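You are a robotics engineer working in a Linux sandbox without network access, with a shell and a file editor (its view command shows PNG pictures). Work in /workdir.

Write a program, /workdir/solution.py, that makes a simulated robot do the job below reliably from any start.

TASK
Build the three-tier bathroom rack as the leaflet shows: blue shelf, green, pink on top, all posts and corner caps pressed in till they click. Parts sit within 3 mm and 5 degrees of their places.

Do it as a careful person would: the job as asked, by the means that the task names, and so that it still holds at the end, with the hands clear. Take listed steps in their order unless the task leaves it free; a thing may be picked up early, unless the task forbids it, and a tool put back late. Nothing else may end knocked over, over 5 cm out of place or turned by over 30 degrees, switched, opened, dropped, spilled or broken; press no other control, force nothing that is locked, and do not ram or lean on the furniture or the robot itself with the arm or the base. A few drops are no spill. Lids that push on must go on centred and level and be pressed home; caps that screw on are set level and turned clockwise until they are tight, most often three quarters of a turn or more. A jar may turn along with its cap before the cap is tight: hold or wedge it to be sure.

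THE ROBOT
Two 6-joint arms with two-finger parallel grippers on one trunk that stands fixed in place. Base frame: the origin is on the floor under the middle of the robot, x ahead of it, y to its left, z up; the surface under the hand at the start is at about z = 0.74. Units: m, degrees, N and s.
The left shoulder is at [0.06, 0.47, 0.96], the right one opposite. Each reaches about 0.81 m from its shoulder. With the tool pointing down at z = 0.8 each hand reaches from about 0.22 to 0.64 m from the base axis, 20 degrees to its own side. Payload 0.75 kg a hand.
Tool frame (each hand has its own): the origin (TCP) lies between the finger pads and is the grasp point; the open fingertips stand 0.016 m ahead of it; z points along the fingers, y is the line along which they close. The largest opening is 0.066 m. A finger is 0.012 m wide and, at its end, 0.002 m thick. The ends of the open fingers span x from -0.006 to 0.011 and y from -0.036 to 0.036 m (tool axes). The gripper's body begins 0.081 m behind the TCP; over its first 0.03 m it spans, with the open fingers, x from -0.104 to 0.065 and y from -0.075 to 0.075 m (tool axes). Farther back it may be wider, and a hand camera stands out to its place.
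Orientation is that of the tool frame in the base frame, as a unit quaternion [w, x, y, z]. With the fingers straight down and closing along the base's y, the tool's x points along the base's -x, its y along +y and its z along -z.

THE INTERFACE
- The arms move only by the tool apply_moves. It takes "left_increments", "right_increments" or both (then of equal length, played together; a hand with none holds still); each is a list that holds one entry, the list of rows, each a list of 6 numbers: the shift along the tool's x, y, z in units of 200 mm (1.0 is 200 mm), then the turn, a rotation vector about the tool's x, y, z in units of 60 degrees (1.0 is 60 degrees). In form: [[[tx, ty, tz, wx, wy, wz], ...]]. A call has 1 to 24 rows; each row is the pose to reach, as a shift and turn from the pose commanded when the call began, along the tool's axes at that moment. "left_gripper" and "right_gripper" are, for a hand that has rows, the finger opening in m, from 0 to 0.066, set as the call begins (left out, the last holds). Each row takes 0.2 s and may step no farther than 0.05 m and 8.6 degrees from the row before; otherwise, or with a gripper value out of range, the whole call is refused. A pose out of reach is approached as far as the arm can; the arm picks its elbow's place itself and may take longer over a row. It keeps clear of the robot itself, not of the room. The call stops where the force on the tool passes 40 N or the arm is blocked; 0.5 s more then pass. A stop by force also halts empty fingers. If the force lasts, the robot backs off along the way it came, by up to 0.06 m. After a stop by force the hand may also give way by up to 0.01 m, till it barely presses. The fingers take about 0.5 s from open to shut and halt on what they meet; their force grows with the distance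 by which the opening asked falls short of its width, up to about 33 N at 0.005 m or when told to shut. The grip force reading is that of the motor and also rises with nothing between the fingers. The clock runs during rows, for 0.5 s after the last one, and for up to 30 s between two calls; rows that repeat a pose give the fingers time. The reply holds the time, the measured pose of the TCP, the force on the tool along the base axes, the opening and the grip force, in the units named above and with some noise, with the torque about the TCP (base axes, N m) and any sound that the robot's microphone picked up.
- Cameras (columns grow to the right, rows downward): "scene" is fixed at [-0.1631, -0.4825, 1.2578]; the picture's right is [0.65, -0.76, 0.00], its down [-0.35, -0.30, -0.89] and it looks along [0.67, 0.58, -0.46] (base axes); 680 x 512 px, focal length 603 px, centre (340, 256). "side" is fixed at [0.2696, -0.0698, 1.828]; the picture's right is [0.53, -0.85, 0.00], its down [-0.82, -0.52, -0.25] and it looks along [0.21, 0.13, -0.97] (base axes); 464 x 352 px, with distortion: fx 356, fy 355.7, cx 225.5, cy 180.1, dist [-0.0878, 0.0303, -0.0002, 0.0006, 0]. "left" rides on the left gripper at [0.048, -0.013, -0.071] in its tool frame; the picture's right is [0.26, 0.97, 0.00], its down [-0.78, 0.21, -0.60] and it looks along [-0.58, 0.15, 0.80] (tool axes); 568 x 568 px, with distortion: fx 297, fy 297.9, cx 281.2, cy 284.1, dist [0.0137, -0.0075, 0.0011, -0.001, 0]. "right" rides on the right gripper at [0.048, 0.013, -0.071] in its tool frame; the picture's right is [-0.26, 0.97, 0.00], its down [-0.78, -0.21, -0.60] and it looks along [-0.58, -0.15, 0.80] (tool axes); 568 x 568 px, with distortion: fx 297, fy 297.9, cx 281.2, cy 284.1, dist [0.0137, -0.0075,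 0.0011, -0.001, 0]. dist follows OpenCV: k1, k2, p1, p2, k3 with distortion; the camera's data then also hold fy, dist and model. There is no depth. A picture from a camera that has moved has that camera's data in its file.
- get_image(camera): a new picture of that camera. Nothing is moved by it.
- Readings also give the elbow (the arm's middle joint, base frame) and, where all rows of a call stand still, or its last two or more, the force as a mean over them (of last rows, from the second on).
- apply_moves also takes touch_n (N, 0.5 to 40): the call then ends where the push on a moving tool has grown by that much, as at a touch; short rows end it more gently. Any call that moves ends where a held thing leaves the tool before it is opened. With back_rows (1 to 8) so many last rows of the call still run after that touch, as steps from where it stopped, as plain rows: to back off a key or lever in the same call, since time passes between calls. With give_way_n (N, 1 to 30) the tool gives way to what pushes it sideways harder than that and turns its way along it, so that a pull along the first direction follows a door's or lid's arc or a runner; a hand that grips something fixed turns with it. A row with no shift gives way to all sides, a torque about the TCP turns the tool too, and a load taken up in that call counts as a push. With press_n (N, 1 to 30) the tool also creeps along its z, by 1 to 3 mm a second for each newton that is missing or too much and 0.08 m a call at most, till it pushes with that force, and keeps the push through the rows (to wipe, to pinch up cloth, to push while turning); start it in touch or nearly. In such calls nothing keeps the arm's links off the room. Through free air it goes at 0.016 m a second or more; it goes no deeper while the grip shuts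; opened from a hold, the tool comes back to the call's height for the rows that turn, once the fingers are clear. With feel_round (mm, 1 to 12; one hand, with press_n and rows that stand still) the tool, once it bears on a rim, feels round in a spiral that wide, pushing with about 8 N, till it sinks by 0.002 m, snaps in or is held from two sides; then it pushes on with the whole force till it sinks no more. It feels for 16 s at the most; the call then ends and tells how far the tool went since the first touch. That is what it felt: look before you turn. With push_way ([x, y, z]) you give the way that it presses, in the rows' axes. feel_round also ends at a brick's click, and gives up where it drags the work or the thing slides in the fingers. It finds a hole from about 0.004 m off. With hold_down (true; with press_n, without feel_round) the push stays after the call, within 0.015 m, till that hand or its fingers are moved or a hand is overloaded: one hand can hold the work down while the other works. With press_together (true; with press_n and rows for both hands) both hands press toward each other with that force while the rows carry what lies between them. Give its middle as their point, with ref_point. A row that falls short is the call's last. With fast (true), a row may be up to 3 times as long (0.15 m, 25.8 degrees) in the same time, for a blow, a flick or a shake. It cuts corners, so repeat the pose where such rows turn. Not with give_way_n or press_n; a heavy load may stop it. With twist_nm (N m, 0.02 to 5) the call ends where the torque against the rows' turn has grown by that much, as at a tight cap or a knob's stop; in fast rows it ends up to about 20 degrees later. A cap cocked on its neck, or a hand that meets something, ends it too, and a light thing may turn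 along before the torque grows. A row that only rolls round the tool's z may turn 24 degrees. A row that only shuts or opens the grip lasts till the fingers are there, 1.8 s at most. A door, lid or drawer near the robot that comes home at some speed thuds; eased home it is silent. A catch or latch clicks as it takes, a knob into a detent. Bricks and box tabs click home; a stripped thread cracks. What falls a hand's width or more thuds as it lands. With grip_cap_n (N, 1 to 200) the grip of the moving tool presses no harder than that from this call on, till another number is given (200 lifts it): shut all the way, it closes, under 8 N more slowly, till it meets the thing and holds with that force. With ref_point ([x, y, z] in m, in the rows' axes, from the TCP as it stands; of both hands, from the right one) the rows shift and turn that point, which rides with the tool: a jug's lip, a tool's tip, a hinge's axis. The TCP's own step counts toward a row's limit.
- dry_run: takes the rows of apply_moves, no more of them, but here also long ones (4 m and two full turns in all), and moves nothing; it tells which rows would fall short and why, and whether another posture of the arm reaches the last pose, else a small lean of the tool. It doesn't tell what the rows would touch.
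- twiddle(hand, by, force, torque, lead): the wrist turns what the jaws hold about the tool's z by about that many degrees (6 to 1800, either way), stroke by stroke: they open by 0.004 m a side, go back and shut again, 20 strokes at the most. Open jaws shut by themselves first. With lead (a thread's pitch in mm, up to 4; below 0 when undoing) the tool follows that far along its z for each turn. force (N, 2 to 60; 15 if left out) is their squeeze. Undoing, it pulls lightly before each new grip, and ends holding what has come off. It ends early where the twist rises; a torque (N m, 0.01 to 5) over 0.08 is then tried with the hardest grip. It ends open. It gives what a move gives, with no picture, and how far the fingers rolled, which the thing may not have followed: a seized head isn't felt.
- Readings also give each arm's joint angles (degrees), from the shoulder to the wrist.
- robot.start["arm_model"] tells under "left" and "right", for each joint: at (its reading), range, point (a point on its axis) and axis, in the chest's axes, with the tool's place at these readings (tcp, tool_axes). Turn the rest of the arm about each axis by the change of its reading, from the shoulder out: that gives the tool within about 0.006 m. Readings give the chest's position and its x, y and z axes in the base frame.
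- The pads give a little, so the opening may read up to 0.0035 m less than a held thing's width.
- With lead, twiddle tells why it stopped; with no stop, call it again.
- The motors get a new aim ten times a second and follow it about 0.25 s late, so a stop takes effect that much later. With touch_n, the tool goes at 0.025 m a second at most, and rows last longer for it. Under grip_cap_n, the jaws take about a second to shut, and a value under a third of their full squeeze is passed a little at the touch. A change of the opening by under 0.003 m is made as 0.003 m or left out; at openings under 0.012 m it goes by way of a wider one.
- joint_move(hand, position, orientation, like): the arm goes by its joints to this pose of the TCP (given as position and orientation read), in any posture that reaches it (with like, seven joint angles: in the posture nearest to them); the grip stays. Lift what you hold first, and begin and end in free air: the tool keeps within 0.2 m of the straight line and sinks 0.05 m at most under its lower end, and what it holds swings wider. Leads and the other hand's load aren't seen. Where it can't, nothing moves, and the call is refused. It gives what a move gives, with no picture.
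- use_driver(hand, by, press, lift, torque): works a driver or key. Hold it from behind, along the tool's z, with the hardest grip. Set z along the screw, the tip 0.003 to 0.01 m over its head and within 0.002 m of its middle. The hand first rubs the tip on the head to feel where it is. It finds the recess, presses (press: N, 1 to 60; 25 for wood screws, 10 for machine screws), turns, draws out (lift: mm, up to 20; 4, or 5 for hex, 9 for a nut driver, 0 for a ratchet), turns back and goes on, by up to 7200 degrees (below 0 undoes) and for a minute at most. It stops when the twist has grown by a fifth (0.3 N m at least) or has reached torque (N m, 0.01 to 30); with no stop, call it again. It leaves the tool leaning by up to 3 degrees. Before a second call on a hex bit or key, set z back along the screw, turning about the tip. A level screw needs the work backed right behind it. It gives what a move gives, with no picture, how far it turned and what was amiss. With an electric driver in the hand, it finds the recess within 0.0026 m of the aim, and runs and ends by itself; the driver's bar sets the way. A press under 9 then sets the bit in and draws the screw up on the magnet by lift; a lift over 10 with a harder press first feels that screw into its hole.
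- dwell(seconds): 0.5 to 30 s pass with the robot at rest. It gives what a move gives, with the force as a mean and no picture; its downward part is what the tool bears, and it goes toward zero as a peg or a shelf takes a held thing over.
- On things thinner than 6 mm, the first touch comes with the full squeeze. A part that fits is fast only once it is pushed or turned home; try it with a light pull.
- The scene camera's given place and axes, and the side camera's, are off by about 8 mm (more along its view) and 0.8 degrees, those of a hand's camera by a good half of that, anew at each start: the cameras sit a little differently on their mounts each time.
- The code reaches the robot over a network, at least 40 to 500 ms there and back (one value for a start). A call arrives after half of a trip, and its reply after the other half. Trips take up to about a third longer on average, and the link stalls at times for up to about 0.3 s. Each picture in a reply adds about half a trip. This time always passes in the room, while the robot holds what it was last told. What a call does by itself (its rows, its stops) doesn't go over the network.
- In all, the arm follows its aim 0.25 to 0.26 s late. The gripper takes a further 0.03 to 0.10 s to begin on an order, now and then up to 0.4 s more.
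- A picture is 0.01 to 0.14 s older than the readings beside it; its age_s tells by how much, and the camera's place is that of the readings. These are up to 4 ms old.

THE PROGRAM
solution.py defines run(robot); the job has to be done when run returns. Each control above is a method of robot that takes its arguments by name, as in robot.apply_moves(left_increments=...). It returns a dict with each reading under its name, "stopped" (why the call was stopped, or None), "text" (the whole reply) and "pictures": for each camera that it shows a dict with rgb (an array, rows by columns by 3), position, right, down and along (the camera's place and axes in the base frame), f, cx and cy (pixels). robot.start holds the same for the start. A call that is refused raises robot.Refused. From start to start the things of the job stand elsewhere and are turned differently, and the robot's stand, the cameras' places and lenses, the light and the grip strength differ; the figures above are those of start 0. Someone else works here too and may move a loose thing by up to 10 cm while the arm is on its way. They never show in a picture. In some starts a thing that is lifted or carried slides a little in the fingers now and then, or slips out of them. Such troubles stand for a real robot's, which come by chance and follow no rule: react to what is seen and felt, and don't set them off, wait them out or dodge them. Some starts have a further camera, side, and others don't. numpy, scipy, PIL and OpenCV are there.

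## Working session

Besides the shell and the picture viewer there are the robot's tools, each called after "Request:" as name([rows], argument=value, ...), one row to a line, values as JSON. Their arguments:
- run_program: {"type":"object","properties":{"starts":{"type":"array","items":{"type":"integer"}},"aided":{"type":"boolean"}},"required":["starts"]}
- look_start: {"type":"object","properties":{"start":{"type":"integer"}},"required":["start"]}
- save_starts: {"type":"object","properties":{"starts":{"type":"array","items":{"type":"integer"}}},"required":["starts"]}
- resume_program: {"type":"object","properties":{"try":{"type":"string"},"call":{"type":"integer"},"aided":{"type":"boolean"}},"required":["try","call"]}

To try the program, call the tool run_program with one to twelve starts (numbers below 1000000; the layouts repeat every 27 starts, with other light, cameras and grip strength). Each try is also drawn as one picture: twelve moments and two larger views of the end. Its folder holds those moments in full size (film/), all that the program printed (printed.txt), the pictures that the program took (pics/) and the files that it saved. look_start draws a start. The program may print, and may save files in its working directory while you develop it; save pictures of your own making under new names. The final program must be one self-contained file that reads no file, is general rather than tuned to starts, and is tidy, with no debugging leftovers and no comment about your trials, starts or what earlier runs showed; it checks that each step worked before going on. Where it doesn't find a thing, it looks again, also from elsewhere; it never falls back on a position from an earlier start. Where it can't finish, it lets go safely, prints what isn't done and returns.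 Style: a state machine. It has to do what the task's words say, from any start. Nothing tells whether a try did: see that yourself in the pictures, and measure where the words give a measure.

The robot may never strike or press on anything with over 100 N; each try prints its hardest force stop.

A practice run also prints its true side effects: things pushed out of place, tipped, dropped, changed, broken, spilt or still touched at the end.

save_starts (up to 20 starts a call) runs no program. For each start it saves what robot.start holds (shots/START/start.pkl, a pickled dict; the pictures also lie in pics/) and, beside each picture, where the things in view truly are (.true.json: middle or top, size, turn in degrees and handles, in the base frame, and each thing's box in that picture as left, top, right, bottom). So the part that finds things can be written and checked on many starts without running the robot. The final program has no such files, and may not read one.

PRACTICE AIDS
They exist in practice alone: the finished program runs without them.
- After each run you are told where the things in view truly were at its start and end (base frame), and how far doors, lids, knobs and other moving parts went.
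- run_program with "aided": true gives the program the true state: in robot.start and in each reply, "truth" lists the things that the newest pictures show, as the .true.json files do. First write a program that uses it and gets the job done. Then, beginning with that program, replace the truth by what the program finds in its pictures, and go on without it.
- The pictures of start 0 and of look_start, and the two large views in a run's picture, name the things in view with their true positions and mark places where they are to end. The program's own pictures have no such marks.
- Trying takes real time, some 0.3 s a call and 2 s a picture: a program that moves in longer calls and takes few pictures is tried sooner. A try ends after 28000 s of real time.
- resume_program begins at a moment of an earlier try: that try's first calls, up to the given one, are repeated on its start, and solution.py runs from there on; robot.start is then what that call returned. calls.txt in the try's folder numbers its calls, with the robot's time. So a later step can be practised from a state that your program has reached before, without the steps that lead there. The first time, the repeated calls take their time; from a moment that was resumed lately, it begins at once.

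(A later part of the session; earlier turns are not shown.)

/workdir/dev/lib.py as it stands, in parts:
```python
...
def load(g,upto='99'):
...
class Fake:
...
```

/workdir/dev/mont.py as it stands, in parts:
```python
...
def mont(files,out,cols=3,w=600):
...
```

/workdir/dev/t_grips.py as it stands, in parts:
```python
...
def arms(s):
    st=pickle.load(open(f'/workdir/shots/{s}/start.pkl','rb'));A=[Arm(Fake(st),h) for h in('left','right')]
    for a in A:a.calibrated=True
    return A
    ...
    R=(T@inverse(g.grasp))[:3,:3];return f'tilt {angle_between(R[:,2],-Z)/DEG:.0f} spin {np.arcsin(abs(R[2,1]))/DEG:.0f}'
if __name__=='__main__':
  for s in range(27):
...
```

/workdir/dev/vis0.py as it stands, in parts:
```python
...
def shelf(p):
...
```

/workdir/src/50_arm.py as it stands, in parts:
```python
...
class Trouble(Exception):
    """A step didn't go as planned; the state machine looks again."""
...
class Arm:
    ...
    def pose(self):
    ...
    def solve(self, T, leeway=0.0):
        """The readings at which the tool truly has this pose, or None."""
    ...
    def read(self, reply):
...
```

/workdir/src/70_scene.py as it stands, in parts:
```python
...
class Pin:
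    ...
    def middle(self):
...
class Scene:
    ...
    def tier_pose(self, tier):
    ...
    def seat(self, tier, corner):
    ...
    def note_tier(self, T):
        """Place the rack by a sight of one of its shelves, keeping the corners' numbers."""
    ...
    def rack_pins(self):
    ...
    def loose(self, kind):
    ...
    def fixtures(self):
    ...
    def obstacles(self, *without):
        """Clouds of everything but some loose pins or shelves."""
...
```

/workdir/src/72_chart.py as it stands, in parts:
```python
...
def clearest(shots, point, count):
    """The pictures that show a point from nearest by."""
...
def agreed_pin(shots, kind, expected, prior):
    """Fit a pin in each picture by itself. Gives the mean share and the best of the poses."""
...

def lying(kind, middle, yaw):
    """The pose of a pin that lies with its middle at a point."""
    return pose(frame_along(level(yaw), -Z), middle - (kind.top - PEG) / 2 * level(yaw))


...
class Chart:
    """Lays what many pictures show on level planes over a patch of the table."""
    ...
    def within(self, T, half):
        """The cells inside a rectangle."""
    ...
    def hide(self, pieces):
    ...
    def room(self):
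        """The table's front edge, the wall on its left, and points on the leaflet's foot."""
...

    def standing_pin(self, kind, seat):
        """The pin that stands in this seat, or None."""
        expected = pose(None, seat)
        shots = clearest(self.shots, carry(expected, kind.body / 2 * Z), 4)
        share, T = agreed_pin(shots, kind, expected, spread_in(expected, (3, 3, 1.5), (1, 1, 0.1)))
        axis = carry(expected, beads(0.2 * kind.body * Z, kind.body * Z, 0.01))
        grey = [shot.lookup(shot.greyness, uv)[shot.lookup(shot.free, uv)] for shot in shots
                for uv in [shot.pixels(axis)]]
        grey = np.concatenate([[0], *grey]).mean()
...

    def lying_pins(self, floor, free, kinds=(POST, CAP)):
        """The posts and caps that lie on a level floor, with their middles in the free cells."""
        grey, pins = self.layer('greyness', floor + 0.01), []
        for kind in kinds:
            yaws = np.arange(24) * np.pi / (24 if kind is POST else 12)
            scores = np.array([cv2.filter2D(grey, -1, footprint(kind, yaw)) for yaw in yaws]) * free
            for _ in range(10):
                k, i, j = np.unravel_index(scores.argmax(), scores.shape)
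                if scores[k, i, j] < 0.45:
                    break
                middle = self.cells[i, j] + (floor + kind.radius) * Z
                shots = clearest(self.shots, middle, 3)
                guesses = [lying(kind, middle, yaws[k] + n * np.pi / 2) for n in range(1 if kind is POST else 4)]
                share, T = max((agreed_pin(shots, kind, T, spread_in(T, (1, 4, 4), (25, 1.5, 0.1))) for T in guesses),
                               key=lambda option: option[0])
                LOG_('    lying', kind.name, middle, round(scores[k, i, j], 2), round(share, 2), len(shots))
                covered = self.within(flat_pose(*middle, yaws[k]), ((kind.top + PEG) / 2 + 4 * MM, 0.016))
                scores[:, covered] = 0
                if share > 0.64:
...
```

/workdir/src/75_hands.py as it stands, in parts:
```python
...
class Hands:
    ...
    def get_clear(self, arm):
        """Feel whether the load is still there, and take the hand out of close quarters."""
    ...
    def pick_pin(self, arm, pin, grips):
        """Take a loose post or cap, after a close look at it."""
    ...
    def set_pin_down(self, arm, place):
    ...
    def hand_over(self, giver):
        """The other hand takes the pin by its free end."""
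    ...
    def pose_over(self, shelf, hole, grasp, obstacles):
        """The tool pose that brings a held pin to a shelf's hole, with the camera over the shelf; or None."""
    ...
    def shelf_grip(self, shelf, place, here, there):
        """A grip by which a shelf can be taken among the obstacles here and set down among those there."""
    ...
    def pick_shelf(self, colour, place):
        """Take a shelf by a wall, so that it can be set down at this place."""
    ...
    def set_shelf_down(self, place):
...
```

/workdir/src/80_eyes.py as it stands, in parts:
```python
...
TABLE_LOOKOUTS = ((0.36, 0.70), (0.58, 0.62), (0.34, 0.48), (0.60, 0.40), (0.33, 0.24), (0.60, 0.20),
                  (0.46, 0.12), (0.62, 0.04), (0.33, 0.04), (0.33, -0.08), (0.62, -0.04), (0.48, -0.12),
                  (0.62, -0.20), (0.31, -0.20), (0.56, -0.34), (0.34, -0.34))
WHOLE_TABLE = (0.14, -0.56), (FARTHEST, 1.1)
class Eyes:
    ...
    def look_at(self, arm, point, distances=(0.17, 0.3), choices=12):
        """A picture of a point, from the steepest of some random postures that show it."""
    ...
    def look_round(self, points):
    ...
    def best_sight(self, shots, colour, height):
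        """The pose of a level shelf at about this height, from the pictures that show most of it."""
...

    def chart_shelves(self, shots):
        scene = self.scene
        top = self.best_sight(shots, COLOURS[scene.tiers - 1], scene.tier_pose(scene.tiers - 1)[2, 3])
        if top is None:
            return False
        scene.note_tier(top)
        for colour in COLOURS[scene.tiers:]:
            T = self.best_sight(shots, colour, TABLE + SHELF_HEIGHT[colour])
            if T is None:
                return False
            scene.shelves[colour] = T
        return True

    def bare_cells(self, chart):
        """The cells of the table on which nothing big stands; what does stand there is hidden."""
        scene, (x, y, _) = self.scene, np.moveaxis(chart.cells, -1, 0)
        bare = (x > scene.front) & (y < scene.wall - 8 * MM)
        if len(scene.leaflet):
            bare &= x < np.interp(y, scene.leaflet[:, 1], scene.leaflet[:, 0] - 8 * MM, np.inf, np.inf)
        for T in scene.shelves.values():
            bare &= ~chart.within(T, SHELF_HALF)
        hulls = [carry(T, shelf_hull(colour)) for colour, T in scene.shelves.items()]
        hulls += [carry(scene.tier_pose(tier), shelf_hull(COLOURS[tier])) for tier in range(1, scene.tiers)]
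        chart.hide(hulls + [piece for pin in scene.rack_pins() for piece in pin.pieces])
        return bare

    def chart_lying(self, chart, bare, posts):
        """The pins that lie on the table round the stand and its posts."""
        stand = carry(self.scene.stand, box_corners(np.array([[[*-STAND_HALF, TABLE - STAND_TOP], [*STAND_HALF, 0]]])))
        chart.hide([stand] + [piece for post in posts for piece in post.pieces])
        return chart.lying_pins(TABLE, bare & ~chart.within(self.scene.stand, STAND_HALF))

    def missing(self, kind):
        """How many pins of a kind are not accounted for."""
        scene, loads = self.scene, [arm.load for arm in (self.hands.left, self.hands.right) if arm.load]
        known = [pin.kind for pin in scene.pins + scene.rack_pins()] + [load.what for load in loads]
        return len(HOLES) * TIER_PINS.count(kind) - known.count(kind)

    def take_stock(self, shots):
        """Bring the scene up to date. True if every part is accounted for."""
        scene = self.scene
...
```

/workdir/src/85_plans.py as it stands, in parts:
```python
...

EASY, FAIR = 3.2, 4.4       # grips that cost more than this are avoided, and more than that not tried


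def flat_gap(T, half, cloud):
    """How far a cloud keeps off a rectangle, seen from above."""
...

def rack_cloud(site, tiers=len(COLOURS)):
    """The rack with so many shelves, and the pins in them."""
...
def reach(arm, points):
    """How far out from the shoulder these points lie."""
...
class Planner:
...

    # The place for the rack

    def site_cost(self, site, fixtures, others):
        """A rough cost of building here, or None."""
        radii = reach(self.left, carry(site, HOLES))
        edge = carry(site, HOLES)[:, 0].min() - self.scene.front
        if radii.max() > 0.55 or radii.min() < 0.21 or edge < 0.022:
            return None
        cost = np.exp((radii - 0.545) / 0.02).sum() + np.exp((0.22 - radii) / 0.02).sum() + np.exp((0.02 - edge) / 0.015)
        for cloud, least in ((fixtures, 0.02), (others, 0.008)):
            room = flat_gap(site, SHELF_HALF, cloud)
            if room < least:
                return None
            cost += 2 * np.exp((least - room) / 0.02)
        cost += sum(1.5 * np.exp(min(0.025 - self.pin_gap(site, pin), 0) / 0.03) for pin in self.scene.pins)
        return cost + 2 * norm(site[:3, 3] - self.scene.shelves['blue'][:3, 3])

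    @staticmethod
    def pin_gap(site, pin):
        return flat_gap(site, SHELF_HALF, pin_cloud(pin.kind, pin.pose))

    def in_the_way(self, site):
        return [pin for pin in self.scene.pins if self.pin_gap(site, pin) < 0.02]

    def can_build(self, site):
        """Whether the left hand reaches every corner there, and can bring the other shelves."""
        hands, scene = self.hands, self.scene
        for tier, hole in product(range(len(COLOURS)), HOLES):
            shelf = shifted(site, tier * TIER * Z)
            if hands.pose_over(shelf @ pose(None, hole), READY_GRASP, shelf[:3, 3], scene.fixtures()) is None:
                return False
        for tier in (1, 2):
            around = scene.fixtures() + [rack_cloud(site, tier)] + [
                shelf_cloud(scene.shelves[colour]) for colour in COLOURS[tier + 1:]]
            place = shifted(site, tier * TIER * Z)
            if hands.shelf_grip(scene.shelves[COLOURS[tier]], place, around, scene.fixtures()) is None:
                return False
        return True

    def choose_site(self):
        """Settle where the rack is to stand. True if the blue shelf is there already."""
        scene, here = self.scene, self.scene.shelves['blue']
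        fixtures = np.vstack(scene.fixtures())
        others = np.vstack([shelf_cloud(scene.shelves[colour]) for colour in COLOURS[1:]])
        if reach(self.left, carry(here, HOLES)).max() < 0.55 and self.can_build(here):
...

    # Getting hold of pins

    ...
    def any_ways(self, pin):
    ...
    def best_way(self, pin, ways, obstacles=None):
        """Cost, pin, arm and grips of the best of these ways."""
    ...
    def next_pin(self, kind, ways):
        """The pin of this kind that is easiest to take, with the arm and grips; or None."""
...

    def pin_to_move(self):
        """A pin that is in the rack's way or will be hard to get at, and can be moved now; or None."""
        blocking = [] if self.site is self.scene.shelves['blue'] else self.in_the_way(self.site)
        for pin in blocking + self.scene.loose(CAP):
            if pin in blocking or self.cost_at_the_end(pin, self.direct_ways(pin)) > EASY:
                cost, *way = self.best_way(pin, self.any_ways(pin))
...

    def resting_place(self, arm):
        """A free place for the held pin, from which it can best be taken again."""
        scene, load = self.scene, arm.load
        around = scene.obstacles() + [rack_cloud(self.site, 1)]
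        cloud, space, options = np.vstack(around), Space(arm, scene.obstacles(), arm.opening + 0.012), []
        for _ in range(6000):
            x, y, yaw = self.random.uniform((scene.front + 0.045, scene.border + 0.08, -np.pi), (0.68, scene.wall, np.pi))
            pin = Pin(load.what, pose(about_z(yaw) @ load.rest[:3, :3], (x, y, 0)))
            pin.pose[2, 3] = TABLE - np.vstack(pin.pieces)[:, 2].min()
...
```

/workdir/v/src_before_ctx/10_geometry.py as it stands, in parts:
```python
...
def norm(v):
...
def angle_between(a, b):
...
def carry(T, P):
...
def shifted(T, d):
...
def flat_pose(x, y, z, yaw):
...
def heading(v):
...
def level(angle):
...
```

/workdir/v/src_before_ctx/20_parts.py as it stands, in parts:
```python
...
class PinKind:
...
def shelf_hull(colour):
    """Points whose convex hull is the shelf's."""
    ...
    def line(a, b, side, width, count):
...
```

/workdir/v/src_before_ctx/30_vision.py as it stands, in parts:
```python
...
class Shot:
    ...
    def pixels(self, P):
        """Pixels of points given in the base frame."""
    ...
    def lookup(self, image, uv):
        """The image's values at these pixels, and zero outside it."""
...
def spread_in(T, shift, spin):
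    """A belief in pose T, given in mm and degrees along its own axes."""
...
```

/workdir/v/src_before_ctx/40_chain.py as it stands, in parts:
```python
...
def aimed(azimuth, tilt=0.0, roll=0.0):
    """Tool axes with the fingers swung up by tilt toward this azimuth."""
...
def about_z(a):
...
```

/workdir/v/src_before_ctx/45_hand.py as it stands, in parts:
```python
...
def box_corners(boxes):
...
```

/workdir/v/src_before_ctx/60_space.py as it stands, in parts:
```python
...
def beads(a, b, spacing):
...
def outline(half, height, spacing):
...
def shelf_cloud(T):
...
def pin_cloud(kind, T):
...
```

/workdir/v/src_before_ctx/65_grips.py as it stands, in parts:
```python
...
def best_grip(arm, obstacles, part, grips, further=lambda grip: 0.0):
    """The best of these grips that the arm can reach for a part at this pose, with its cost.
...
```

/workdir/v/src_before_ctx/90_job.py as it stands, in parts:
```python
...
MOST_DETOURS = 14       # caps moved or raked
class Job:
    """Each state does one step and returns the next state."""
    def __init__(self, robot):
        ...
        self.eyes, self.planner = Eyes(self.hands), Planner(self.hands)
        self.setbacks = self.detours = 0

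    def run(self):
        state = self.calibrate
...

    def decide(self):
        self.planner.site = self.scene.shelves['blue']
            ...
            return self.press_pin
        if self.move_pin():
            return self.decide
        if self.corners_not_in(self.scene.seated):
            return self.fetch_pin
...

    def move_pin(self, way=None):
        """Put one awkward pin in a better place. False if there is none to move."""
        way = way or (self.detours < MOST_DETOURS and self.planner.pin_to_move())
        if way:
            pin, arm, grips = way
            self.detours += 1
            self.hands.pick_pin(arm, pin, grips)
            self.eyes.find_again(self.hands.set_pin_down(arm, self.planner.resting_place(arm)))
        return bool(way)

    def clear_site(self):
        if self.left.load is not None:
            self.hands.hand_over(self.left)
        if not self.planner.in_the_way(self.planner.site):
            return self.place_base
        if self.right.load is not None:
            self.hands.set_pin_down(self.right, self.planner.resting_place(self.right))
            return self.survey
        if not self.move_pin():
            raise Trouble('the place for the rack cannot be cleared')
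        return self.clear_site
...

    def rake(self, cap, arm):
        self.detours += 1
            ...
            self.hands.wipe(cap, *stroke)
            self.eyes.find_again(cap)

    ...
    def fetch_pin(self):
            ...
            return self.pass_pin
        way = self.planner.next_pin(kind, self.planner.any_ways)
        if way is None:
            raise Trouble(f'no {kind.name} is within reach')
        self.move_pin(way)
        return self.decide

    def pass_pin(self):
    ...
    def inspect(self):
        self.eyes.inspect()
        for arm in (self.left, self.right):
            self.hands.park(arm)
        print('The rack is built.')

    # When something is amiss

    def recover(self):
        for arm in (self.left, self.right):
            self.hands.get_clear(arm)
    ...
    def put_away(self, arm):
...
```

```bash
cd /workdir && python - <<'EOF'
s=open('src/80_eyes.py').read()
i=s.index("    def chart_shelves(self, shots):")
s=s[:i]+'''    def chart_shelves(self, shots):
        """Place the rack and the loose shelves. False if one isn't found."""
        scene = self.scene
        if scene.tiers < len(COLOURS) and len(scene.clicked) == scene.tiers * len(HOLES):
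            colour, place = COLOURS[scene.tiers], scene.tier_pose(scene.tiers)
            T = self.best_sight(shots, colour, place[2, 3])
            if T is not None and norm(T[:3, 3] - place[:3, 3]) < 6 * MM:
                scene.tiers += 1
                del scene.shelves[colour]
        top = self.best_sight(shots, COLOURS[scene.tiers - 1], scene.tier_pose(scene.tiers - 1)[2, 3])
        if top is None:
            return False
        scene.note_tier(top)
        for colour in COLOURS[scene.tiers:]:
            T = self.best_sight(shots, colour, TABLE + SHELF_HEIGHT[colour])
            if T is None:
                return False
            scene.shelves[colour] = T
        return True

    def filled_corners(self, shots):
        """The corners of the top shelf in which a pin is seen."""
        tier = self.scene.tiers - 1
        return {(tier, corner) for corner in range(len(HOLES))
                if standing_pin(shots, TIER_PINS[tier], self.scene.seat(tier, corner)[:3, 3]) is not None}

    def bare_cells(self, chart):
        """The cells of the table on which no shelf stands; the shelves and the rack are hidden."""
        scene, (x, y, _) = self.scene, np.moveaxis(chart.cells, -1, 0)
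        bare = (x > scene.front) & (y < scene.wall - 8 * MM)
        if len(scene.leaflet):
            bare &= x < np.interp(y, scene.leaflet[:, 1], scene.leaflet[:, 0] - 8 * MM, np.inf, np.inf)
        for T in scene.shelves.values():
            bare &= ~chart.within(T, SHELF_HALF)
        hulls = [carry(T, shelf_hull(colour)) for colour, T in scene.shelves.items()]
        hulls += [carry(scene.tier_pose(tier), shelf_hull(COLOURS[tier])) for tier in range(1, scene.tiers)]
        chart.hide(hulls + [piece for pin in scene.rack_pins() for piece in pin.pieces])
        return bare

    def on_table(self, chart, bare, kinds):
        """The pins that lie on the table, apart from those known."""
        stand = carry(self.scene.stand, box_corners(np.array([[[*-STAND_HALF, TABLE - STAND_TOP], [*STAND_HALF, 0]]])))
        chart.hide([stand] + [piece for pin in self.scene.pins for piece in pin.pieces])
        return chart.lying_pins(TABLE, bare & ~chart.within(self.scene.stand, STAND_HALF), kinds)

    def strays(self, shots):
        """The pins that have fallen into a shelf or on to the stand."""
        scene = self.scene
        trays = [scene.tier_pose(scene.tiers - 1)] + [scene.shelves[colour] for colour in COLOURS[scene.tiers:]]
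        for floor, half in [(shifted(T, -SHELF_FLOOR * Z), SHELF_HALF) for T in trays] + [(scene.stand, STAND_HALF)]:
            kinds = [kind for kind in (POST, CAP) if self.missing(kind)]
            if kinds:
                chart = Chart(shots, floor[:2, 3] - 0.16, floor[:2, 3] + 0.16)
                chart.hide([piece for pin in scene.pins + scene.rack_pins() for piece in pin.pieces])
                yield from chart.lying_pins(floor[2, 3], chart.within(floor, half - 6 * MM), kinds)

    def missing(self, kind):
        """How many pins of a kind are not accounted for."""
        scene, holder = self.scene, self.hands.holder
        known = [pin.kind for pin in scene.pins + scene.rack_pins()] + ([holder.load.what] if holder else [])
        return max(len(HOLES) * TIER_PINS.count(kind) - known.count(kind), 0)

    def note_pins(self, pins):
        for pin in pins:
            if pin is not None and self.missing(pin.kind):
                self.scene.pins.append(pin)

    def take_stock(self, shots):
        """Bring the scene up to date. True if every part is accounted for."""
        scene = self.scene
        if not scene.charted:
            scene.front, scene.wall, scene.leaflet = Chart(shots + self.first_shots, *WHOLE_TABLE).room()
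        if not self.chart_shelves(shots):
            return False
        if scene.charted:
            below = {seat for seat in scene.seated if seat[0] < scene.tiers - 1}
            scene.seated = below | scene.clicked | self.filled_corners(shots)
        chart = Chart(shots, *WHOLE_TABLE)
        bare = self.bare_cells(chart)
        stand = chart.stand(bare)
        if stand is None:
            return False
        scene.stand, scene.pins = stand, []
        self.note_pins(standing_pin(chart.shots, POST, socket) for socket in carry(stand, SOCKETS))
        self.note_pins(self.on_table(chart, bare, [kind for kind in (POST, CAP) if self.missing(kind)]))
        self.note_pins(self.strays(shots))
        rightmost = min([pin.middle[1] for pin in scene.pins] + list(carry(stand, outline(STAND_HALF, 0, 0.1))[:, 1]))
        scene.border = min(scene.border, rightmost - 0.07) if scene.charted else rightmost - 0.12
        scene.charted, scene.stale = True, False
        return not self.missing(POST) and not self.missing(CAP)

    def look_at_rack(self, count):
        top = self.scene.tier_pose(self.scene.tiers - 1)[:3, 3]
        return [self.look_at(self.hands.left, top, (0.12, 0.22), 3) for _ in range(count)]

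    def survey(self):
        """Look over the whole table, and again from elsewhere if something isn't found."""
        scene, shots = self.scene, []
        scene.stale = True
        for round_ in range(3):
            places = TABLE_LOOKOUTS + self.random.normal(0, 0.03 * round_, (len(TABLE_LOOKOUTS), 2))
            shots += self.look_at_rack(2 * scene.charted)
            shots += self.look_round([(x, min(y, scene.wall - 0.06), TABLE) for x, y in places])
            SHOTS_(shots)
            if self.take_stock(shots):
                return
        if scene.stale:
            raise Trouble('a shelf or the stand is not found')

    def find_again(self, arm, pin):
        """Find where a pin that was put down or pushed has come to lie."""
        shots = [self.look_at(arm, pin.middle, (0.14, 0.22), 6) for _ in range(3)]
        SHOTS_(shots)
        self.scene.pins.remove(pin)
        chart = Chart(shots, pin.middle - 0.15, pin.middle + 0.15)
        self.note_pins(self.on_table(chart, self.bare_cells(chart), [pin.kind]))
        if self.missing(pin.kind):
            raise Trouble(f'a {pin.kind.name} has rolled away')

    # After the work

    def inspect(self):
        """See that the top shelf is level, at its height, and has all its caps."""
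        scene, shots = self.scene, self.look_at_rack(3)
        SHOTS_(shots)
        T = self.best_sight(shots, COLOURS[-1], scene.tier_pose(len(COLOURS) - 1)[2, 3])
        if T is None:
            raise Trouble('the top shelf is not in its place')
        LOG_('  top shelf', (T[:3, 3] - scene.tier_pose(len(COLOURS) - 1)[:3, 3]) / MM, angle_between(T[:3, 2], Z) / DEG)
        scene.note_tier(T)
        if len(self.filled_corners(shots)) < len(HOLES):
            raise Trouble('not all caps are seen on the top shelf')


'''
open('src/80_eyes.py','w').write(s)

s=open('src/72_chart.py').read()
i=s.index("    def standing_pin(self"); j=s.index("    def lying_pins(self")
s=s[:i]+s[j:]
s=s.replace('''def lying(kind, middle, yaw):''','''def standing_pin(shots, kind, seat):
    """The pin that stands in this seat, or None."""
    expected = pose(None, seat)
    shots = clearest(shots, carry(expected, kind.body / 2 * Z), 4)
    share, T = agreed_pin(shots, kind, expected, spread_in(expected, (3, 3, 1.5), (1, 1, 0.1)))
    axis = carry(expected, beads(0.2 * kind.body * Z, kind.body * Z, kind.body / 8))
    grey = [shot.lookup(shot.greyness, shot.pixels(axis))[shot.lookup(shot.free, shot.pixels(axis))] for shot in shots]
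    grey = np.concatenate([[0], *grey]).mean()
    LOG_('    standing', round(share, 2), round(grey, 2), len(shots))
    return Pin(kind, T) if share > 0.3 and grey > 0.7 else None


def lying(kind, middle, yaw):''')
s=s.replace("def lying_pins(self, floor, free, kinds=(POST, CAP)):","def lying_pins(self, floor, free, kinds):")
open('src/72_chart.py','w').write(s)

def sub(f, a, b):
    s=open('src/'+f).read(); assert s.count(a)==1,(f,a,s.count(a))
    open('src/'+f,'w').write(s.replace(a,b))
sub('85_plans.py','''            shelf = shifted(site, tier * TIER * Z)
            if hands.pose_over(shelf @ pose(None, hole), READY_GRASP, shelf[:3, 3], scene.fixtures()) is None:
''','''            grasp = HANDOVER_GRIPS['post' if TIER_PINS[tier] is POST else 'head'][0].grasp
            if hands.pose_over(shifted(site, tier * TIER * Z), hole, grasp, scene.fixtures()) is None:
''')
sub('85_plans.py','''        blocking = [] if self.site is self.scene.shelves['blue'] else self.in_the_way(self.site)
        for pin in blocking + self.scene.loose(CAP):
''','''        for pin in blocking + self.scene.loose(CAP):
''')
sub('85_plans.py',"def pin_to_move(self):","def pin_to_move(self, blocking=()):")
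sub('85_plans.py',"for pin in blocking + self.scene.loose(CAP):","for pin in [*blocking, *self.scene.loose(CAP)]:")
sub('85_plans.py','''        for _ in range(6000):
''','''        rest = pose(aimed(0, 60 * DEG * (load.what is POST))) @ load.grasp if load.rest is None else load.rest
        for _ in range(6000):
''')
sub('85_plans.py',"about_z(yaw) @ load.rest[:3, :3]","about_z(yaw) @ rest[:3, :3]")
sub('90_job.py','''        if self.move_pin():
            return self.decide
''','''        if self.detours < MOST_DETOURS and self.move_pin(self.planner.pin_to_move()):
            return self.decide
''')
sub('90_job.py','''    def move_pin(self, way=None):
        """Put one awkward pin in a better place. False if there is none to move."""
        way = way or (self.detours < MOST_DETOURS and self.planner.pin_to_move())
        if way:
            pin, arm, grips = way
            self.detours += 1
            self.hands.pick_pin(arm, pin, grips)
            self.eyes.find_again(self.hands.set_pin_down(arm, self.planner.resting_place(arm)))
        return bool(way)
''','''    def move_pin(self, way):
        """Put an awkward pin in a better place. False if there is none to move."""
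        if way is None:
            return False
        pin, arm, grips = way
        self.detours += 1
        self.hands.pick_pin(arm, pin, grips)
        self.eyes.find_again(arm, self.hands.set_pin_down(arm, self.planner.resting_place(arm)))
        return True
''')
sub('90_job.py','''        if not self.planner.in_the_way(self.planner.site):
            return self.place_base
        if self.right.load is not None:
            self.hands.set_pin_down(self.right, self.planner.resting_place(self.right))
            return self.survey
        if not self.move_pin():
''','''        blocking = self.planner.in_the_way(self.planner.site)
        if not blocking:
            return self.place_base
        if self.right.load is not None:
            self.put_away(self.right)
            return self.survey
        if not self.move_pin(self.planner.pin_to_move(blocking)):
''')
sub('90_job.py',"self.eyes.find_again(cap)","self.eyes.find_again(arm, cap)")
sub('90_job.py','''        way = self.planner.next_pin(kind, self.planner.any_ways)
        if way is None:
            raise Trouble(f'no {kind.name} is within reach')
        self.move_pin(way)
        return self.decide
''','''        if not self.move_pin(self.planner.next_pin(kind, self.planner.any_ways)):
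            raise Trouble(f'no {kind.name} is within reach')
        return self.decide
''')
sub('90_job.py','''        for arm in (self.left, self.right):
            self.hands.get_clear(arm)
        holder = self.hands.holder
        if holder is not None and holder.load.what in COLOURS:
            self.hands.set_shelf_down(holder.load.rest)
        elif holder is not None and holder.load.rough:
            self.hands.set_pin_down(holder, self.planner.resting_place(holder))
''','''        for arm in sorted((self.left, self.right), key=lambda arm: arm.load is not None):
            self.hands.get_clear(arm)
        holder = self.hands.holder
        if holder is not None and (holder.load.rough or holder.load.what in COLOURS):
            self.put_away(holder)
''')
EOF
cat > dev/t_plan.py <<'EOF'
from lib import *
import lib
from t_grips import scene as tscene
rooms=pickle.load(open('/workdir/v/rooms.pkl','rb'))
lib.LOG_=lambda *a:print(*a)
def job(s):
    st=pickle.load(open(f'/workdir/shots/{s}/start.pkl','rb'));J=Job(Fake(st));sc=J.scene
    J.left.calibrated=J.right.calibrated=True
    sh,stand,pins=tscene(s);sc.shelves=sh;sc.stand=stand;sc.pins=[Pin(k,T) for k,T in pins]
    front,wall,lx=rooms[s][:3]
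    far=max([carry(T,outline(SHELF_HALF,0,.1))[:,0].max() for c,T in sh.items() if c=='blue']+[p.middle[0] for p in sc.pins if p.middle[1]>-.15])
    sc.front,sc.wall=front,wall;lx=max(lx,far+.02,.62)
    sc.leaflet=beads((lx,-.15,TABLE),(lx,.25,TABLE),.01)
    sc.border=min([p.middle[1] for p in sc.pins]+list(carry(stand,outline(STAND_HALF,0,.1))[:,1]))-.12
    sc.charted,sc.stale=True,False
    return J
def plot(J,name=None):
    S=420;sc=J.scene
    px=lambda p:(int((0.9-p[1])*S),int((0.85-p[0])*S))
    im=np.full((int(.7*S),int(1.4*S),3),235,np.uint8)
    for sh in(.47,-.47):
        for r in(.545,.66):cv2.circle(im,px((.06,sh)),int(r*S),(190,190,190),1)
    cv2.line(im,px((sc.front,1)),px((sc.front,-1)),(0,0,0),1);cv2.line(im,px((0,sc.wall)),px((1,sc.wall)),(0,0,0),1)
    for p in sc.leaflet:cv2.circle(im,px(p),1,(0,0,0))
    R=lambda T,h:np.array([px(p) for p in carry(T,outline(h,0,1))])
    for c,T in sc.shelves.items():cv2.fillPoly(im,[R(T,SHELF_HALF)],{'blue':(200,100,0),'green':(0,160,0),'pink':(160,90,220)}[c])
    cv2.fillPoly(im,[R(sc.stand,STAND_HALF)],(90,170,210))
    if J.planner.site is not None:cv2.polylines(im,[R(J.planner.site,SHELF_HALF)],True,(0,0,0),2)
    for p in sc.pins:
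        if p.upright:cv2.circle(im,px(p.middle),3,(0,0,0),-1)
        else:cv2.line(im,px(carry(p.pose,-PEG*Z)),px(p.pose[:3,3]),(0,0,255),3);cv2.line(im,px(carry(p.pose,4*MM*Z)),px(carry(p.pose,(p.kind.top-4*MM)*Z)),(0,0,255),7)
    cv2.putText(im,str(name),(3,15),0,.6,(0,0,0));return im
if __name__=='__main__':
    ims=[]
    for s in map(int,sys.argv[2:]):
        J=job(s);t=time.time();P=J.planner
        try:r=P.choose_site()
        except Trouble as e:r=e
        print(s,r,round(time.time()-t,1),flush=True);ims.append(plot(J,s))
    mont(ims,sys.argv[1],3,588)
EOF
cd dev && python -c "
import pickle;r=pickle.load(open('/workdir/v/rooms.pkl','rb'));print(r)" && (OMP_NUM_THREADS=1 python t_plan.py /workdir/v/a.png $(seq 0 14) > /tmp/a.txt 2>&1 & OMP_NUM_THREADS=1 python t_plan.py /workdir/v/b.png $(seq 15 26) >/tmp/b.txt 2>&1; wait; cat /tmp/a.txt /tmp/b.txt)
```

```text
{0: (0.25, 0.74, np.float64(0.7400000000000005)), 1: (0.25, 0.74, np.float64(0.6880000000000005)), 2: (0.25, 0.69, np.float64(0.5860000000000004)), 3: (0.25, 0.7899999999999999, np.float64(0.6780000000000005)), 4: (0.25, 0.94, np.float64(0.7120000000000005)), 5: (0.25, 0.7899999999999999, np.float64(0.7220000000000005)), 6: (0.25, 0.69, np.float64(0.7320000000000005)), 7: (0.2, 0.7899999999999999, np.float64(0.7100000000000005)), 8: (0.25, 0.84, np.float64(0.6400000000000005)), 9: (0.25, 0.74, np.float64(0.6460000000000005)), 10: (0.25, 0.7899999999999999, np.float64(0.7280000000000005)), 11: (0.25, 0.7899999999999999, np.float64(0.6940000000000005)), 12: (0.25, 0.8899999999999999, np.float64(0.6580000000000005)), 13: (0.25, 0.7899999999999999, np.float64(0.6740000000000005)), 14: (0.25, 0.69, np.float64(0.6900000000000005)), 15: (0.2, 0.6399999999999999, np.float64(0.6220000000000004)), 16: (0.25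, 0.74, np.float64(0.6000000000000004)), 17: (0.25, 0.6399999999999999, np.float64(0.5800000000000004)), 18: (0.25, 0.84, np.float64(0.6540000000000005)), 19: (0.25, 0.69, np.float64(0.7760000000000006)), 20: (0.25, 0.7899999999999999, np.float64(0.6340000000000005)), 21: (0.25, 0.7899999999999999, np.float64(0.6560000000000005)), 22: (0.25, 0.69, np.float64(0.5800000000000004)), 23: (0.25, 0.69, np.float64(0.6420000000000005)), 24: (0.25, 0.69, np.float64(0.5920000000000004)), 25: (0.25, 0.69, np.float64(0.6740000000000005)), 26: (0.25, 0.69, np.float64(0.7340000000000005))}
   site 1.38 [0.37 0.2 ] 80.0 0
0 False 0.9
   site 0.73 [0.41 0.27] 0.0 0
1 False 1.2
   site 1.8 [0.34 0.16] 90.0 0
2 False 1.0
   site 0.83 [0.4  0.24] 0.0 0
3 False 1.1
   site 1.89 [0.41 0.32] 0.0 0
4 False 1.2
5 True 0.1
   site 2.85 [0.38 0.2 ] 10.0 0
6 False 1.0
   site 0.92 [0.38 0.24] 170.0 0
7 False 1.6
   site 1.22 [0.38 0.21] 0.0 0
8 False 1.2
   site 1.11 [0.4  0.22] 0.0 0
9 False 0.9
   site 0.44 [0.38 0.24] 90.0 0
10 False 1.3
   site 1.25 [0.44 0.26] 59.99999999999999 0
11 False 1.5
12 True 0.1
   site 1.11 [0.43 0.32] 0.0 0
13 False 1.4
   site 1.7 [0.4  0.21] 10.0 0
14 False 0.8
   site 1.2 [0.35 0.15] 10.0 0
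15 False 0.9
   site 1.15 [0.43 0.53] 90.0 0
16 False 1.7
17 there is no place to build the rack 0.8
   site 0.96 [0.41 0.34] 0.0 0
18 False 1.6
19 there is no place to build the rack 1.1
   site 1.55 [0.4  0.24] 0.0 0
20 False 1.0
   site 1.09 [0.38 0.21] 70.0 0
21 False 1.1
   site 1.95 [0.38 0.21] 10.0 0
22 False 0.9
   site 1.76 [0.38 0.21] 0.0 0
23 False 0.8
24 there is no place to build the rack 1.5
25 there is no place to build the rack 0.6
   site 2.59 [0.44 0.54] 0.0 0
26 False 0.9
```

```bash
cd /workdir/dev && python t_plan.py /workdir/v/a.png 17 19 24 25 6 16 26 15 22 >/dev/null
```

```text
(no output)
```

View /workdir/v/a.png

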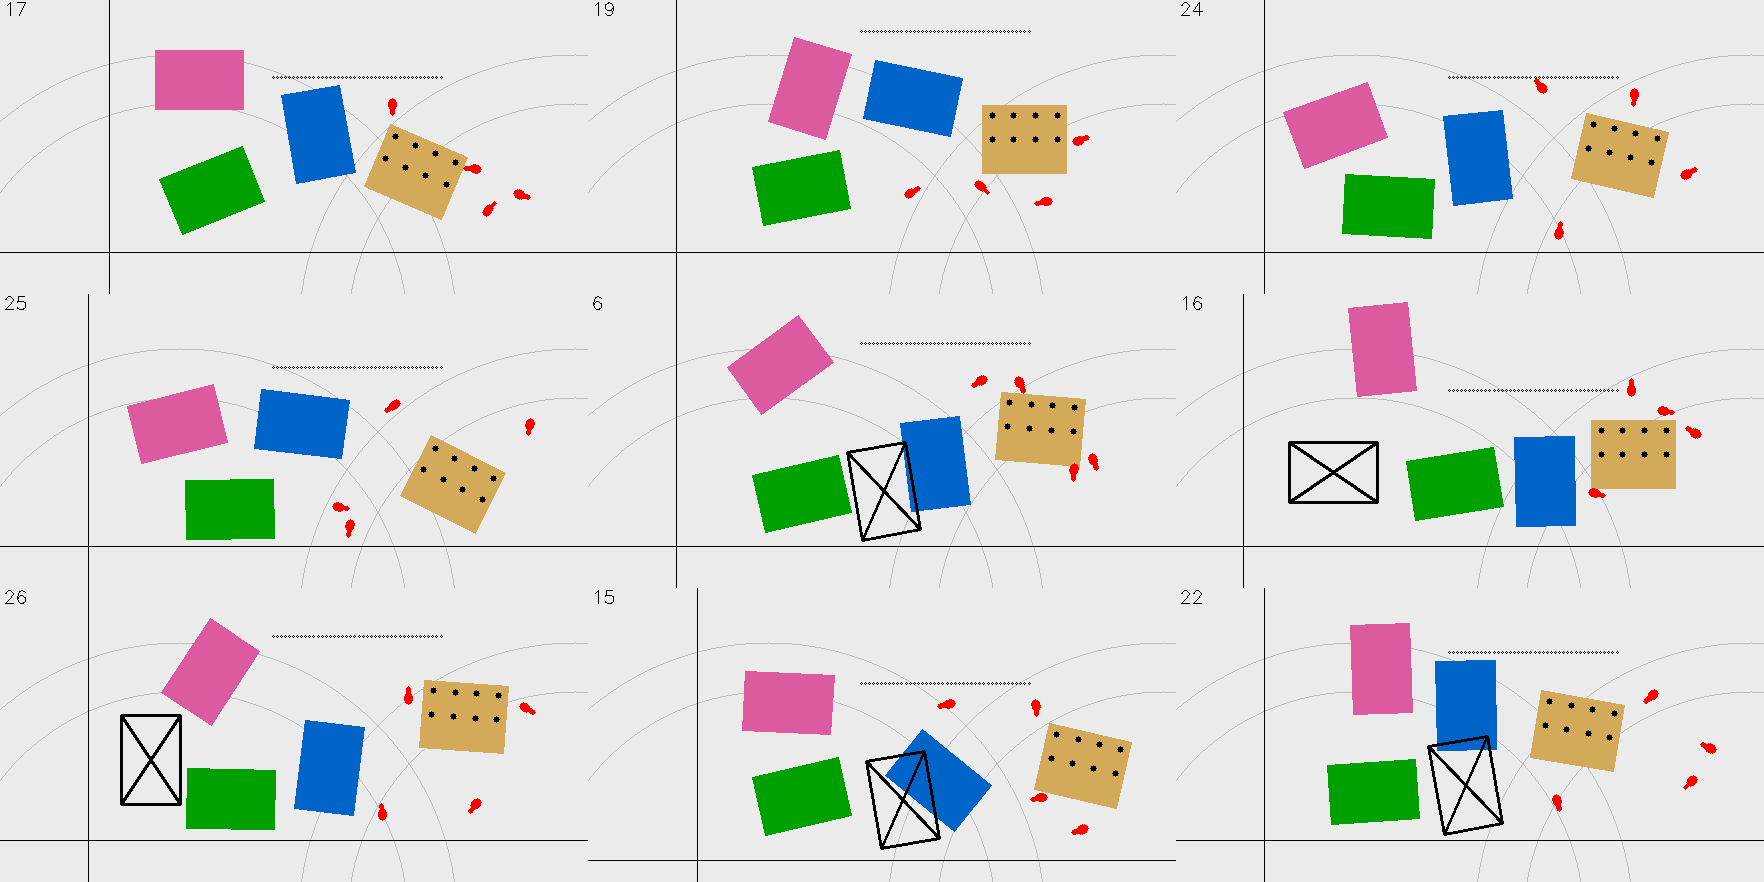

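```bash
cd /workdir/dev && cat > t_site.py <<'EOF'
from t_plan import *
for s in map(int,sys.argv[1:]):
    J=job(s);P=J.planner;scene=J.scene;here=scene.shelves['blue'];H=J.hands
    fixtures = np.vstack(scene.fixtures())
    others = np.vstack([shelf_cloud(scene.shelves[colour]) for colour in COLOURS[1:]])
    sites = [flat_pose(x, y, here[2, 3], yaw * DEG) for x, y, yaw in product(np.arange(scene.front + 0.085, 0.56, 0.015), np.arange(0, scene.wall - 0.1, 0.015), range(0, 180, 10))]
    c=sorted([(k,T) for T in sites for k in [P.site_cost(T,fixtures,others)] if k is not None],key=lambda o:o[0])
    print(s,len(c),'blue any grip',best_grip(J.left,scene.obstacles('blue'),here,WALL_GRIPS)[0], [best_grip(J.left,scene.obstacles(k),scene.shelves[k],WALL_GRIPS)[0] for k in COLOURS[1:]])
    for k,site in c[:30:6]:
        b=P.in_the_way(site);beside=scene.obstacles('blue',*b)
        print('  ',round(k,2),site[:2,3],round(heading(site[:3,0])/DEG),P.can_build(site),H.shelf_grip(here,site,beside,beside) is not None,[P.best_way(p,P.any_ways(p))[0] for p in b])
EOF
python t_site.py 17 19 24 25 6 16 26
```

```text
17 15 blue any grip 0.13652768720870484 [np.float64(0.23729537985660165), np.float64(0.18453705175964397)]
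   2.7 [0.4  0.18] 20 False True []
   3.15 [0.4  0.16] 30 False True []
   4.39 [0.4  0.15] 40 False True []
19 25 blue any grip 0.43143197000504124 [np.float64(0.20677925036215564), np.float64(0.4324685765826842)]
   4.12 [0.38 0.18] 10 False True [np.float64(0.12583523344223546)]
   4.71 [0.4  0.18] 20 False True [np.float64(0.12583523344223546)]
   4.94 [0.4 0.2] 0 False True [np.float64(0.12583523344223546)]
   5.43 [0.37 0.15] 80 False True [np.float64(0.12583523344223546)]
   6.24 [0.41 0.15] 50 False True [np.float64(0.12583523344223546)]
24 43 blue any grip 0.11099352458830347 [np.float64(0.19080559328569602), np.float64(0.20808459294697035)]
   2.05 [0.38 0.18] 0 False True []
   2.76 [0.38 0.18] 170 False True []
   3.04 [0.4  0.16] 30 False True []
   3.23 [0.35 0.15] 80 False True []
   3.45 [0.4 0.2] 170 False True []
25 0 blue any grip 0.15532170395934536 [np.float64(0.20762343757563206), np.float64(0.20297918111785068)]
6 27 blue any grip 0.1294961822992777 [np.float64(0.2403889466496294), np.float64(0.26605415139164645)]
   2.3 [0.38 0.18] 10 False True []
   2.59 [0.4  0.15] 40 False True []
   2.85 [0.38 0.2 ] 10 True True []
   3.15 [0.35 0.15] 100 False True []
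   3.55 [0.38 0.18] 170 False True []
16 1496 blue any grip 0.20014972170361817 [np.float64(0.21081665028846786), np.float64(0.6110122817276846)]
   1.15 [0.43 0.53] 90 True True []
   1.17 [0.41 0.53] 100 True True []
   1.2 [0.41 0.54] 100 True True []
   1.21 [0.44 0.48] 0 True True []
   1.22 [0.43 0.51] 100 True True []
26 82 blue any grip 0.13358873687387657 [np.float64(0.2282409621036363), np.float64(0.30131352521471494)]
   1.86 [0.43 0.57] 0 False True []
   2.18 [0.44 0.55] 170 False True []
   2.42 [0.44 0.58] 0 False True []
   2.59 [0.44 0.54] 0 True True []
   2.73 [0.44 0.55] 160 False True []
```

```bash
cd /workdir/dev && cat > t_tmp.py <<'EOF'
from t_plan import *
J=job(24);L=J.left
print(L.chain.low/DEG,L.chain.high/DEG,L.chain.top/DEG,L.chain.upper,L.chain.fore,L.chain.hand)
for z in np.arange(.78,1.1,.02):
    ok=[r for r in np.arange(.1,.7,.002) if L.solve(pose(aimed(-.8),L.chain.shoulder*[1,1,0]+r*level(-.8)+z*Z)) is not None]
    print(round(z,2),round(ok[0],3),round(ok[-1],3),L.solve(pose(aimed(-.8),L.chain.shoulder*[1,1,0]+ok[-1]*level(-.8)+z*Z))/DEG)
EOF
python t_tmp.py
```

```text
[-110.  -70.   26. -169.   16. -169.] [110.   68.2 150.  169.  118.  169. ] [174.9  69.9 177.9 174.9 125.9 174.9] 0.3058570090745019 0.2999632477487867 0.19971394543196025
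0.78 0.214 0.598 [-45.84  67.94  29.28   0.    82.78  -0.  ]
0.8 0.21 0.598 [-45.84  66.64  28.04   0.    85.31   0.  ]
0.82 0.206 0.596 [-45.84  64.51  28.47   0.    87.02   0.  ]
0.84 0.198 0.594 [-45.84  62.8   28.03   0.    89.16   0.  ]
0.86 0.19 0.592 [-45.84  61.56  26.66   0.    91.77   0.  ]
0.88 0.178 0.588 [-45.84  59.43  27.05   0.    93.52   0.  ]
0.9 0.162 0.584 [-45.84  57.77  26.46   0.    95.77  -0.  ]
0.92 0.142 0.578 [-45.84  55.22  27.59   0.    97.19   0.  ]
0.94 0.116 0.572 [-45.84  53.16  27.72   0.    99.12   0.  ]
0.96 0.1 0.566 [-45.84  51.59  26.86   0.   101.55   0.  ]
0.98 0.1 0.558 [-45.84  49.2   27.54   0.   103.26  -0.  ]
1.0 0.1 0.55 [-45.84  47.32  27.18   0.   105.5   -0.  ]
1.02 0.1 0.54 [-45.84  44.69  28.18   0.   107.13  -0.  ]
1.04 0.1 0.53 [-45.84  42.6   28.09   0.   109.32   0.  ]
1.06 0.1 0.52 [-45.84  41.06  26.87   0.   112.06  -0.  ]
1.08 0.1 0.508 [-45.84  38.87  26.81   0.   114.32  -0.  ]
1.1 0.1 0.494 [-45.84  36.07  27.76   0.   116.17   0.  ]
```

```bash
cd /workdir && python - <<'EOF'
s=open('src/85_plans.py').read()
i=s.index("    # The place for the rack"); j=s.index("    # Getting hold of pins")
s=s[:i]+'''    # The place for the rack

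    def in_the_way(self, place):
        return [pin for pin in self.scene.pins if pin_gap(place, pin) < 0.02]

    def places(self, colour, farthest, others):
        """Places on the table to which a shelf can be moved, the roomiest and nearest first.

        No corner is farther from the left shoulder than given; loose pins may have to be cleared away.
        """
        scene, here, options = self.scene, self.scene.shelves[colour], []
        clouds = (np.vstack(scene.fixtures()), 0.02), (np.vstack(others), 0.008)
        for x, y, yaw in product(np.arange(scene.front + 0.085, 0.66, 0.015), np.arange(-0.1, scene.wall - 0.08, 0.015),
                                 np.arange(18) * np.pi / 18):
            place = flat_pose(x, y, here[2, 3], yaw)
            corners = carry(place, HOLES)
            radii = reach(self.left, corners)
            spare = np.array([farthest - radii.max(), radii.min() - 0.2, corners[:, 0].min() - scene.front - 0.022])
            if spare.min() < 0:
                continue
            rooms = np.array([flat_gap(place, SHELF_HALF, cloud) - least for cloud, least in clouds])
            if rooms.min() > 0:
                crowd = sum(np.exp(min(0.025 - pin_gap(place, pin), 0) / 0.03) for pin in scene.pins)
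                options.append((np.exp(-spare / 0.02).sum() + 2 * np.exp(-rooms / 0.02).sum() + 1.5 * crowd
                                + 2 * norm(place[:3, 3] - here[:3, 3]), place))
        for cost, place in sorted(options, key=lambda option: option[0])[:120:2]:
            blocking = self.in_the_way(place)
            beside = scene.obstacles(colour, *blocking)
            if self.hands.shelf_grip(here, place, beside, scene.fixtures() + others) is not None and all(
                    self.best_way(pin, self.any_ways(pin))[0] < FAIR for pin in blocking):
                LOG_('   place', colour, round(cost, 2), place[:2, 3], heading(place[:3, 0]) / DEG, len(blocking))
                yield place

    def can_build(self, site, shelves):
        """Whether the left hand reaches every corner there, and can bring the other shelves from these poses."""
        hands, fixtures = self.hands, self.scene.fixtures()
        for (tier, kind), hole in product(enumerate(TIER_PINS), HOLES):
            grasp = HANDOVER_GRIPS['post' if kind is POST else 'head'][0].grasp
            if hands.pose_over(shifted(site, tier * TIER * Z), hole, grasp, fixtures) is None:
                return False
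        for tier, colour in enumerate(COLOURS):
            if tier and colour in shelves:
                later = [shelf_cloud(T) for other, T in shelves.items() if COLOURS.index(other) > tier]
                here, place = fixtures + later + [rack_cloud(site, tier)], shifted(site, tier * TIER * Z)
                if hands.shelf_grip(shelves[colour], place, here, fixtures) is None:
                    return False
        return True

    def find_site(self, shelves):
        others = [shelf_cloud(T) for T in shelves.values()]
        return next((site for site in self.places('blue', RACK_REACH, others) if self.can_build(site, shelves)), None)

    def choose_site(self):
        """Settle where the rack is to stand. Gives the shelf to move next and its place, or None."""
        here, shelves = self.scene.shelves['blue'], {colour: self.scene.shelves[colour] for colour in COLOURS[1:]}
        self.site = here
        if self.can_build(here, shelves):
            return None
        self.site = self.find_site(shelves)
        if self.site is not None:
            return 'blue', self.site
        for colour in shelves:
            staying = {other: T for other, T in shelves.items() if other != colour}
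            self.site = self.find_site(staying)
            if self.site is not None:
                site = shelf_cloud(self.site) + [0, 0, 0, 0.01]
                for place in self.places(colour, 0.7, [site] + [shelf_cloud(T) for T in (here, *staying.values())]):
                    if self.can_build(self.site, {**staying, colour: place}):
                        return colour, place
        self.site = here
        raise Trouble('there is no place to build the rack')

'''+s[j:]
s=s.replace('''def rack_cloud(''','''def pin_gap(place, pin):
    return flat_gap(place, SHELF_HALF, pin_cloud(pin.kind, pin.pose))


def rack_cloud(''')
s=s.replace('''more than that not tried
''','''more than that not tried
RACK_REACH = 0.52           # how far from its shoulder the left hand can press a cap into the top shelf
''')
open('src/85_plans.py','w').write(s)
def sub(f, a, b):
    s=open('src/'+f).read(); assert s.count(a)==1,(f,a,s.count(a))
    open('src/'+f,'w').write(s.replace(a,b))
s=open('src/90_job.py').read()
i=s.index("    def choose_site(self):"); j=s.index("    def decide(self):")
s=s[:i]+'''    def choose_site(self):
        self.shelf_move = self.planner.choose_site() if self.scene.tiers == 1 else None
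        return self.decide if self.shelf_move is None else self.clear_place

'''+s[j:]
i=s.index("    def clear_site(self):"); j=s.index("    def rake(self")
s=s[:i]+'''    def clear_place(self):
        if self.left.load is not None:
            self.hands.hand_over(self.left)
        blocking = self.planner.in_the_way(self.shelf_move[1])
        if not blocking:
            return self.move_shelf
        if self.right.load is not None:
            self.put_away(self.right)
            return self.survey
        if not self.move_pin(self.planner.pin_to_move(blocking), self.shelf_move[1]):
            raise Trouble('the place for a shelf cannot be cleared')
        return self.clear_place

    def move_shelf(self):
        colour, place = self.shelf_move
        self.hands.pick_shelf(colour, place)
        self.hands.set_shelf_down(place)
        return self.choose_site

'''+s[j:]
s=s.replace("        self.setbacks = self.detours = 0\n","        self.setbacks = self.detours = 0\n        self.shelf_move = None      # a shelf that is to be moved, and its place\n")
s=s.replace("def move_pin(self, way):","def move_pin(self, way, *reserved):").replace("self.hands.set_pin_down(arm, self.planner.resting_place(arm)))","self.hands.set_pin_down(arm, self.planner.resting_place(arm, *reserved)))")
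open('src/90_job.py','w').write(s)
sub('85_plans.py','def resting_place(self, arm):','def resting_place(self, arm, *reserved):')
sub('85_plans.py','around = scene.obstacles() + [rack_cloud(self.site, 1)]','around = scene.obstacles() + [shelf_cloud(T) for T in (self.site, *reserved)]')
EOF
cd dev && python - <<'EOF'
s=open('t_plan.py').read()
s=s.replace('''        try:r=P.choose_site()
''','''        try:
            for k in range(4):
                r=P.choose_site()
                if r is None:break
                for pin in P.in_the_way(r[1]):J.scene.pins.remove(pin)
                J.scene.shelves[r[0]]=r[1]
''').replace("print(s,r,","print(s,k,r,")
s=s.replace("R=lambda T,h:np.array([px(p) for p in carry(T,outline(h,0,1))])","R=lambda T,h:np.array([px(p) for p in carry(T,outline(h,0,1))]).reshape(-1,1,2)")
open('t_plan.py','w').write(s)
EOF
(OMP_NUM_THREADS=1 python t_plan.py /workdir/v/a.png $(seq 0 14) > /tmp/a.txt 2>&1 & OMP_NUM_THREADS=1 python t_plan.py /workdir/v/b.png $(seq 15 26) >/tmp/b.txt 2>&1; wait; cat /tmp/a.txt /tmp/b.txt)
```

```text
   place blue 1.95 [0.35 0.2 ] 90.0 0
0 1 None 1.1
   place blue 1.08 [0.4  0.28] 0.0 0
1 1 None 1.3
   place blue 2.61 [0.34 0.17] 90.0 0
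2 1 None 1.0
   place blue 1.4 [0.37 0.21] 90.0 0
3 1 None 1.2
   place blue 2.08 [0.41 0.32] 0.0 0
4 1 None 1.4
5 0 None 0.1
   place blue 4.25 [0.41 0.59] 0.0 0
   place blue 4.36 [0.4  0.59] 0.0 0
   place blue 4.69 [0.38 0.59] 0.0 0
   place blue 0.63 [0.41 0.29] 70.0 0
   place green 0.9 [0.41 0.55] 0.0 0
   place blue 0.67 [0.38 0.28] 90.0 0
6 2 None 6.5
   place blue 1.14 [0.36 0.24] 170.0 0
7 1 None 1.7
   place blue 1.99 [0.4  0.68] 0.0 0
8 1 None 1.3
   place blue 1.79 [0.38 0.23] 0.0 0
9 1 None 1.1
   place blue 0.69 [0.38 0.24] 90.0 0
10 1 None 1.4
   place blue 1.5 [0.44 0.26] 59.99999999999999 0
11 1 None 1.5
12 0 None 0.1
   place blue 1.34 [0.41 0.3 ] 0.0 0
13 1 None 1.4
   place blue 2.84 [0.38 0.21] 10.0 0
14 1 None 1.0
   place blue 1.96 [0.35 0.12] 40.0 0
   place blue 2.04 [0.36 0.14] 40.0 0
15 1 None 1.1
   place blue 1.17 [0.41 0.53] 90.0 0
16 1 None 1.8
   place blue 0.57 [0.4  0.32] 90.0 0
   place green 1.96 [0.46 0.53] 0.0 0
   place blue 0.7 [0.38 0.28] 90.0 0
17 2 None 5.8
   place blue 1.06 [0.41 0.35] 0.0 0
18 1 None 1.6
   place blue 4.27 [0.41 0.59] 0.0 0
   place blue 4.39 [0.4  0.59] 0.0 0
   place blue 4.72 [0.38 0.59] 0.0 0
   place blue 0.96 [0.4  0.41] 80.0 0
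   place green 2.11 [0.62 0.56] 0.0 0
   place blue 1.0 [0.38 0.36] 90.0 0
19 2 None 6.5
   place blue 2.15 [0.38 0.23] 0.0 0
20 1 None 1.1
   place blue 1.28 [0.35 0.26] 90.0 0
21 1 None 1.3
   place blue 2.61 [0.38 0.21] 0.0 0
22 1 None 1.0
   place blue 2.66 [0.38 0.21] 0.0 0
23 1 None 1.0
   place blue 4.14 [0.34 0.17] 90.0 0
24 1 None 1.0
   place blue 1.19 [0.37 0.32] 90.0 0
   place green 3.75 [0.35 0.56] 90.0 0
   place blue 1.25 [0.37 0.3 ] 90.0 0
25 2 None 4.8
   place blue 1.96 [0.43 0.56] 0.0 0
   place blue 2.03 [0.41 0.57] 0.0 0
   place blue 2.12 [0.44 0.56] 0.0 0
   place blue 2.16 [0.4  0.57] 0.0 0
   place blue 2.36 [0.43 0.56] 170.0 0
   place blue 2.41 [0.41 0.55] 0.0 0
26 1 None 1.2
```

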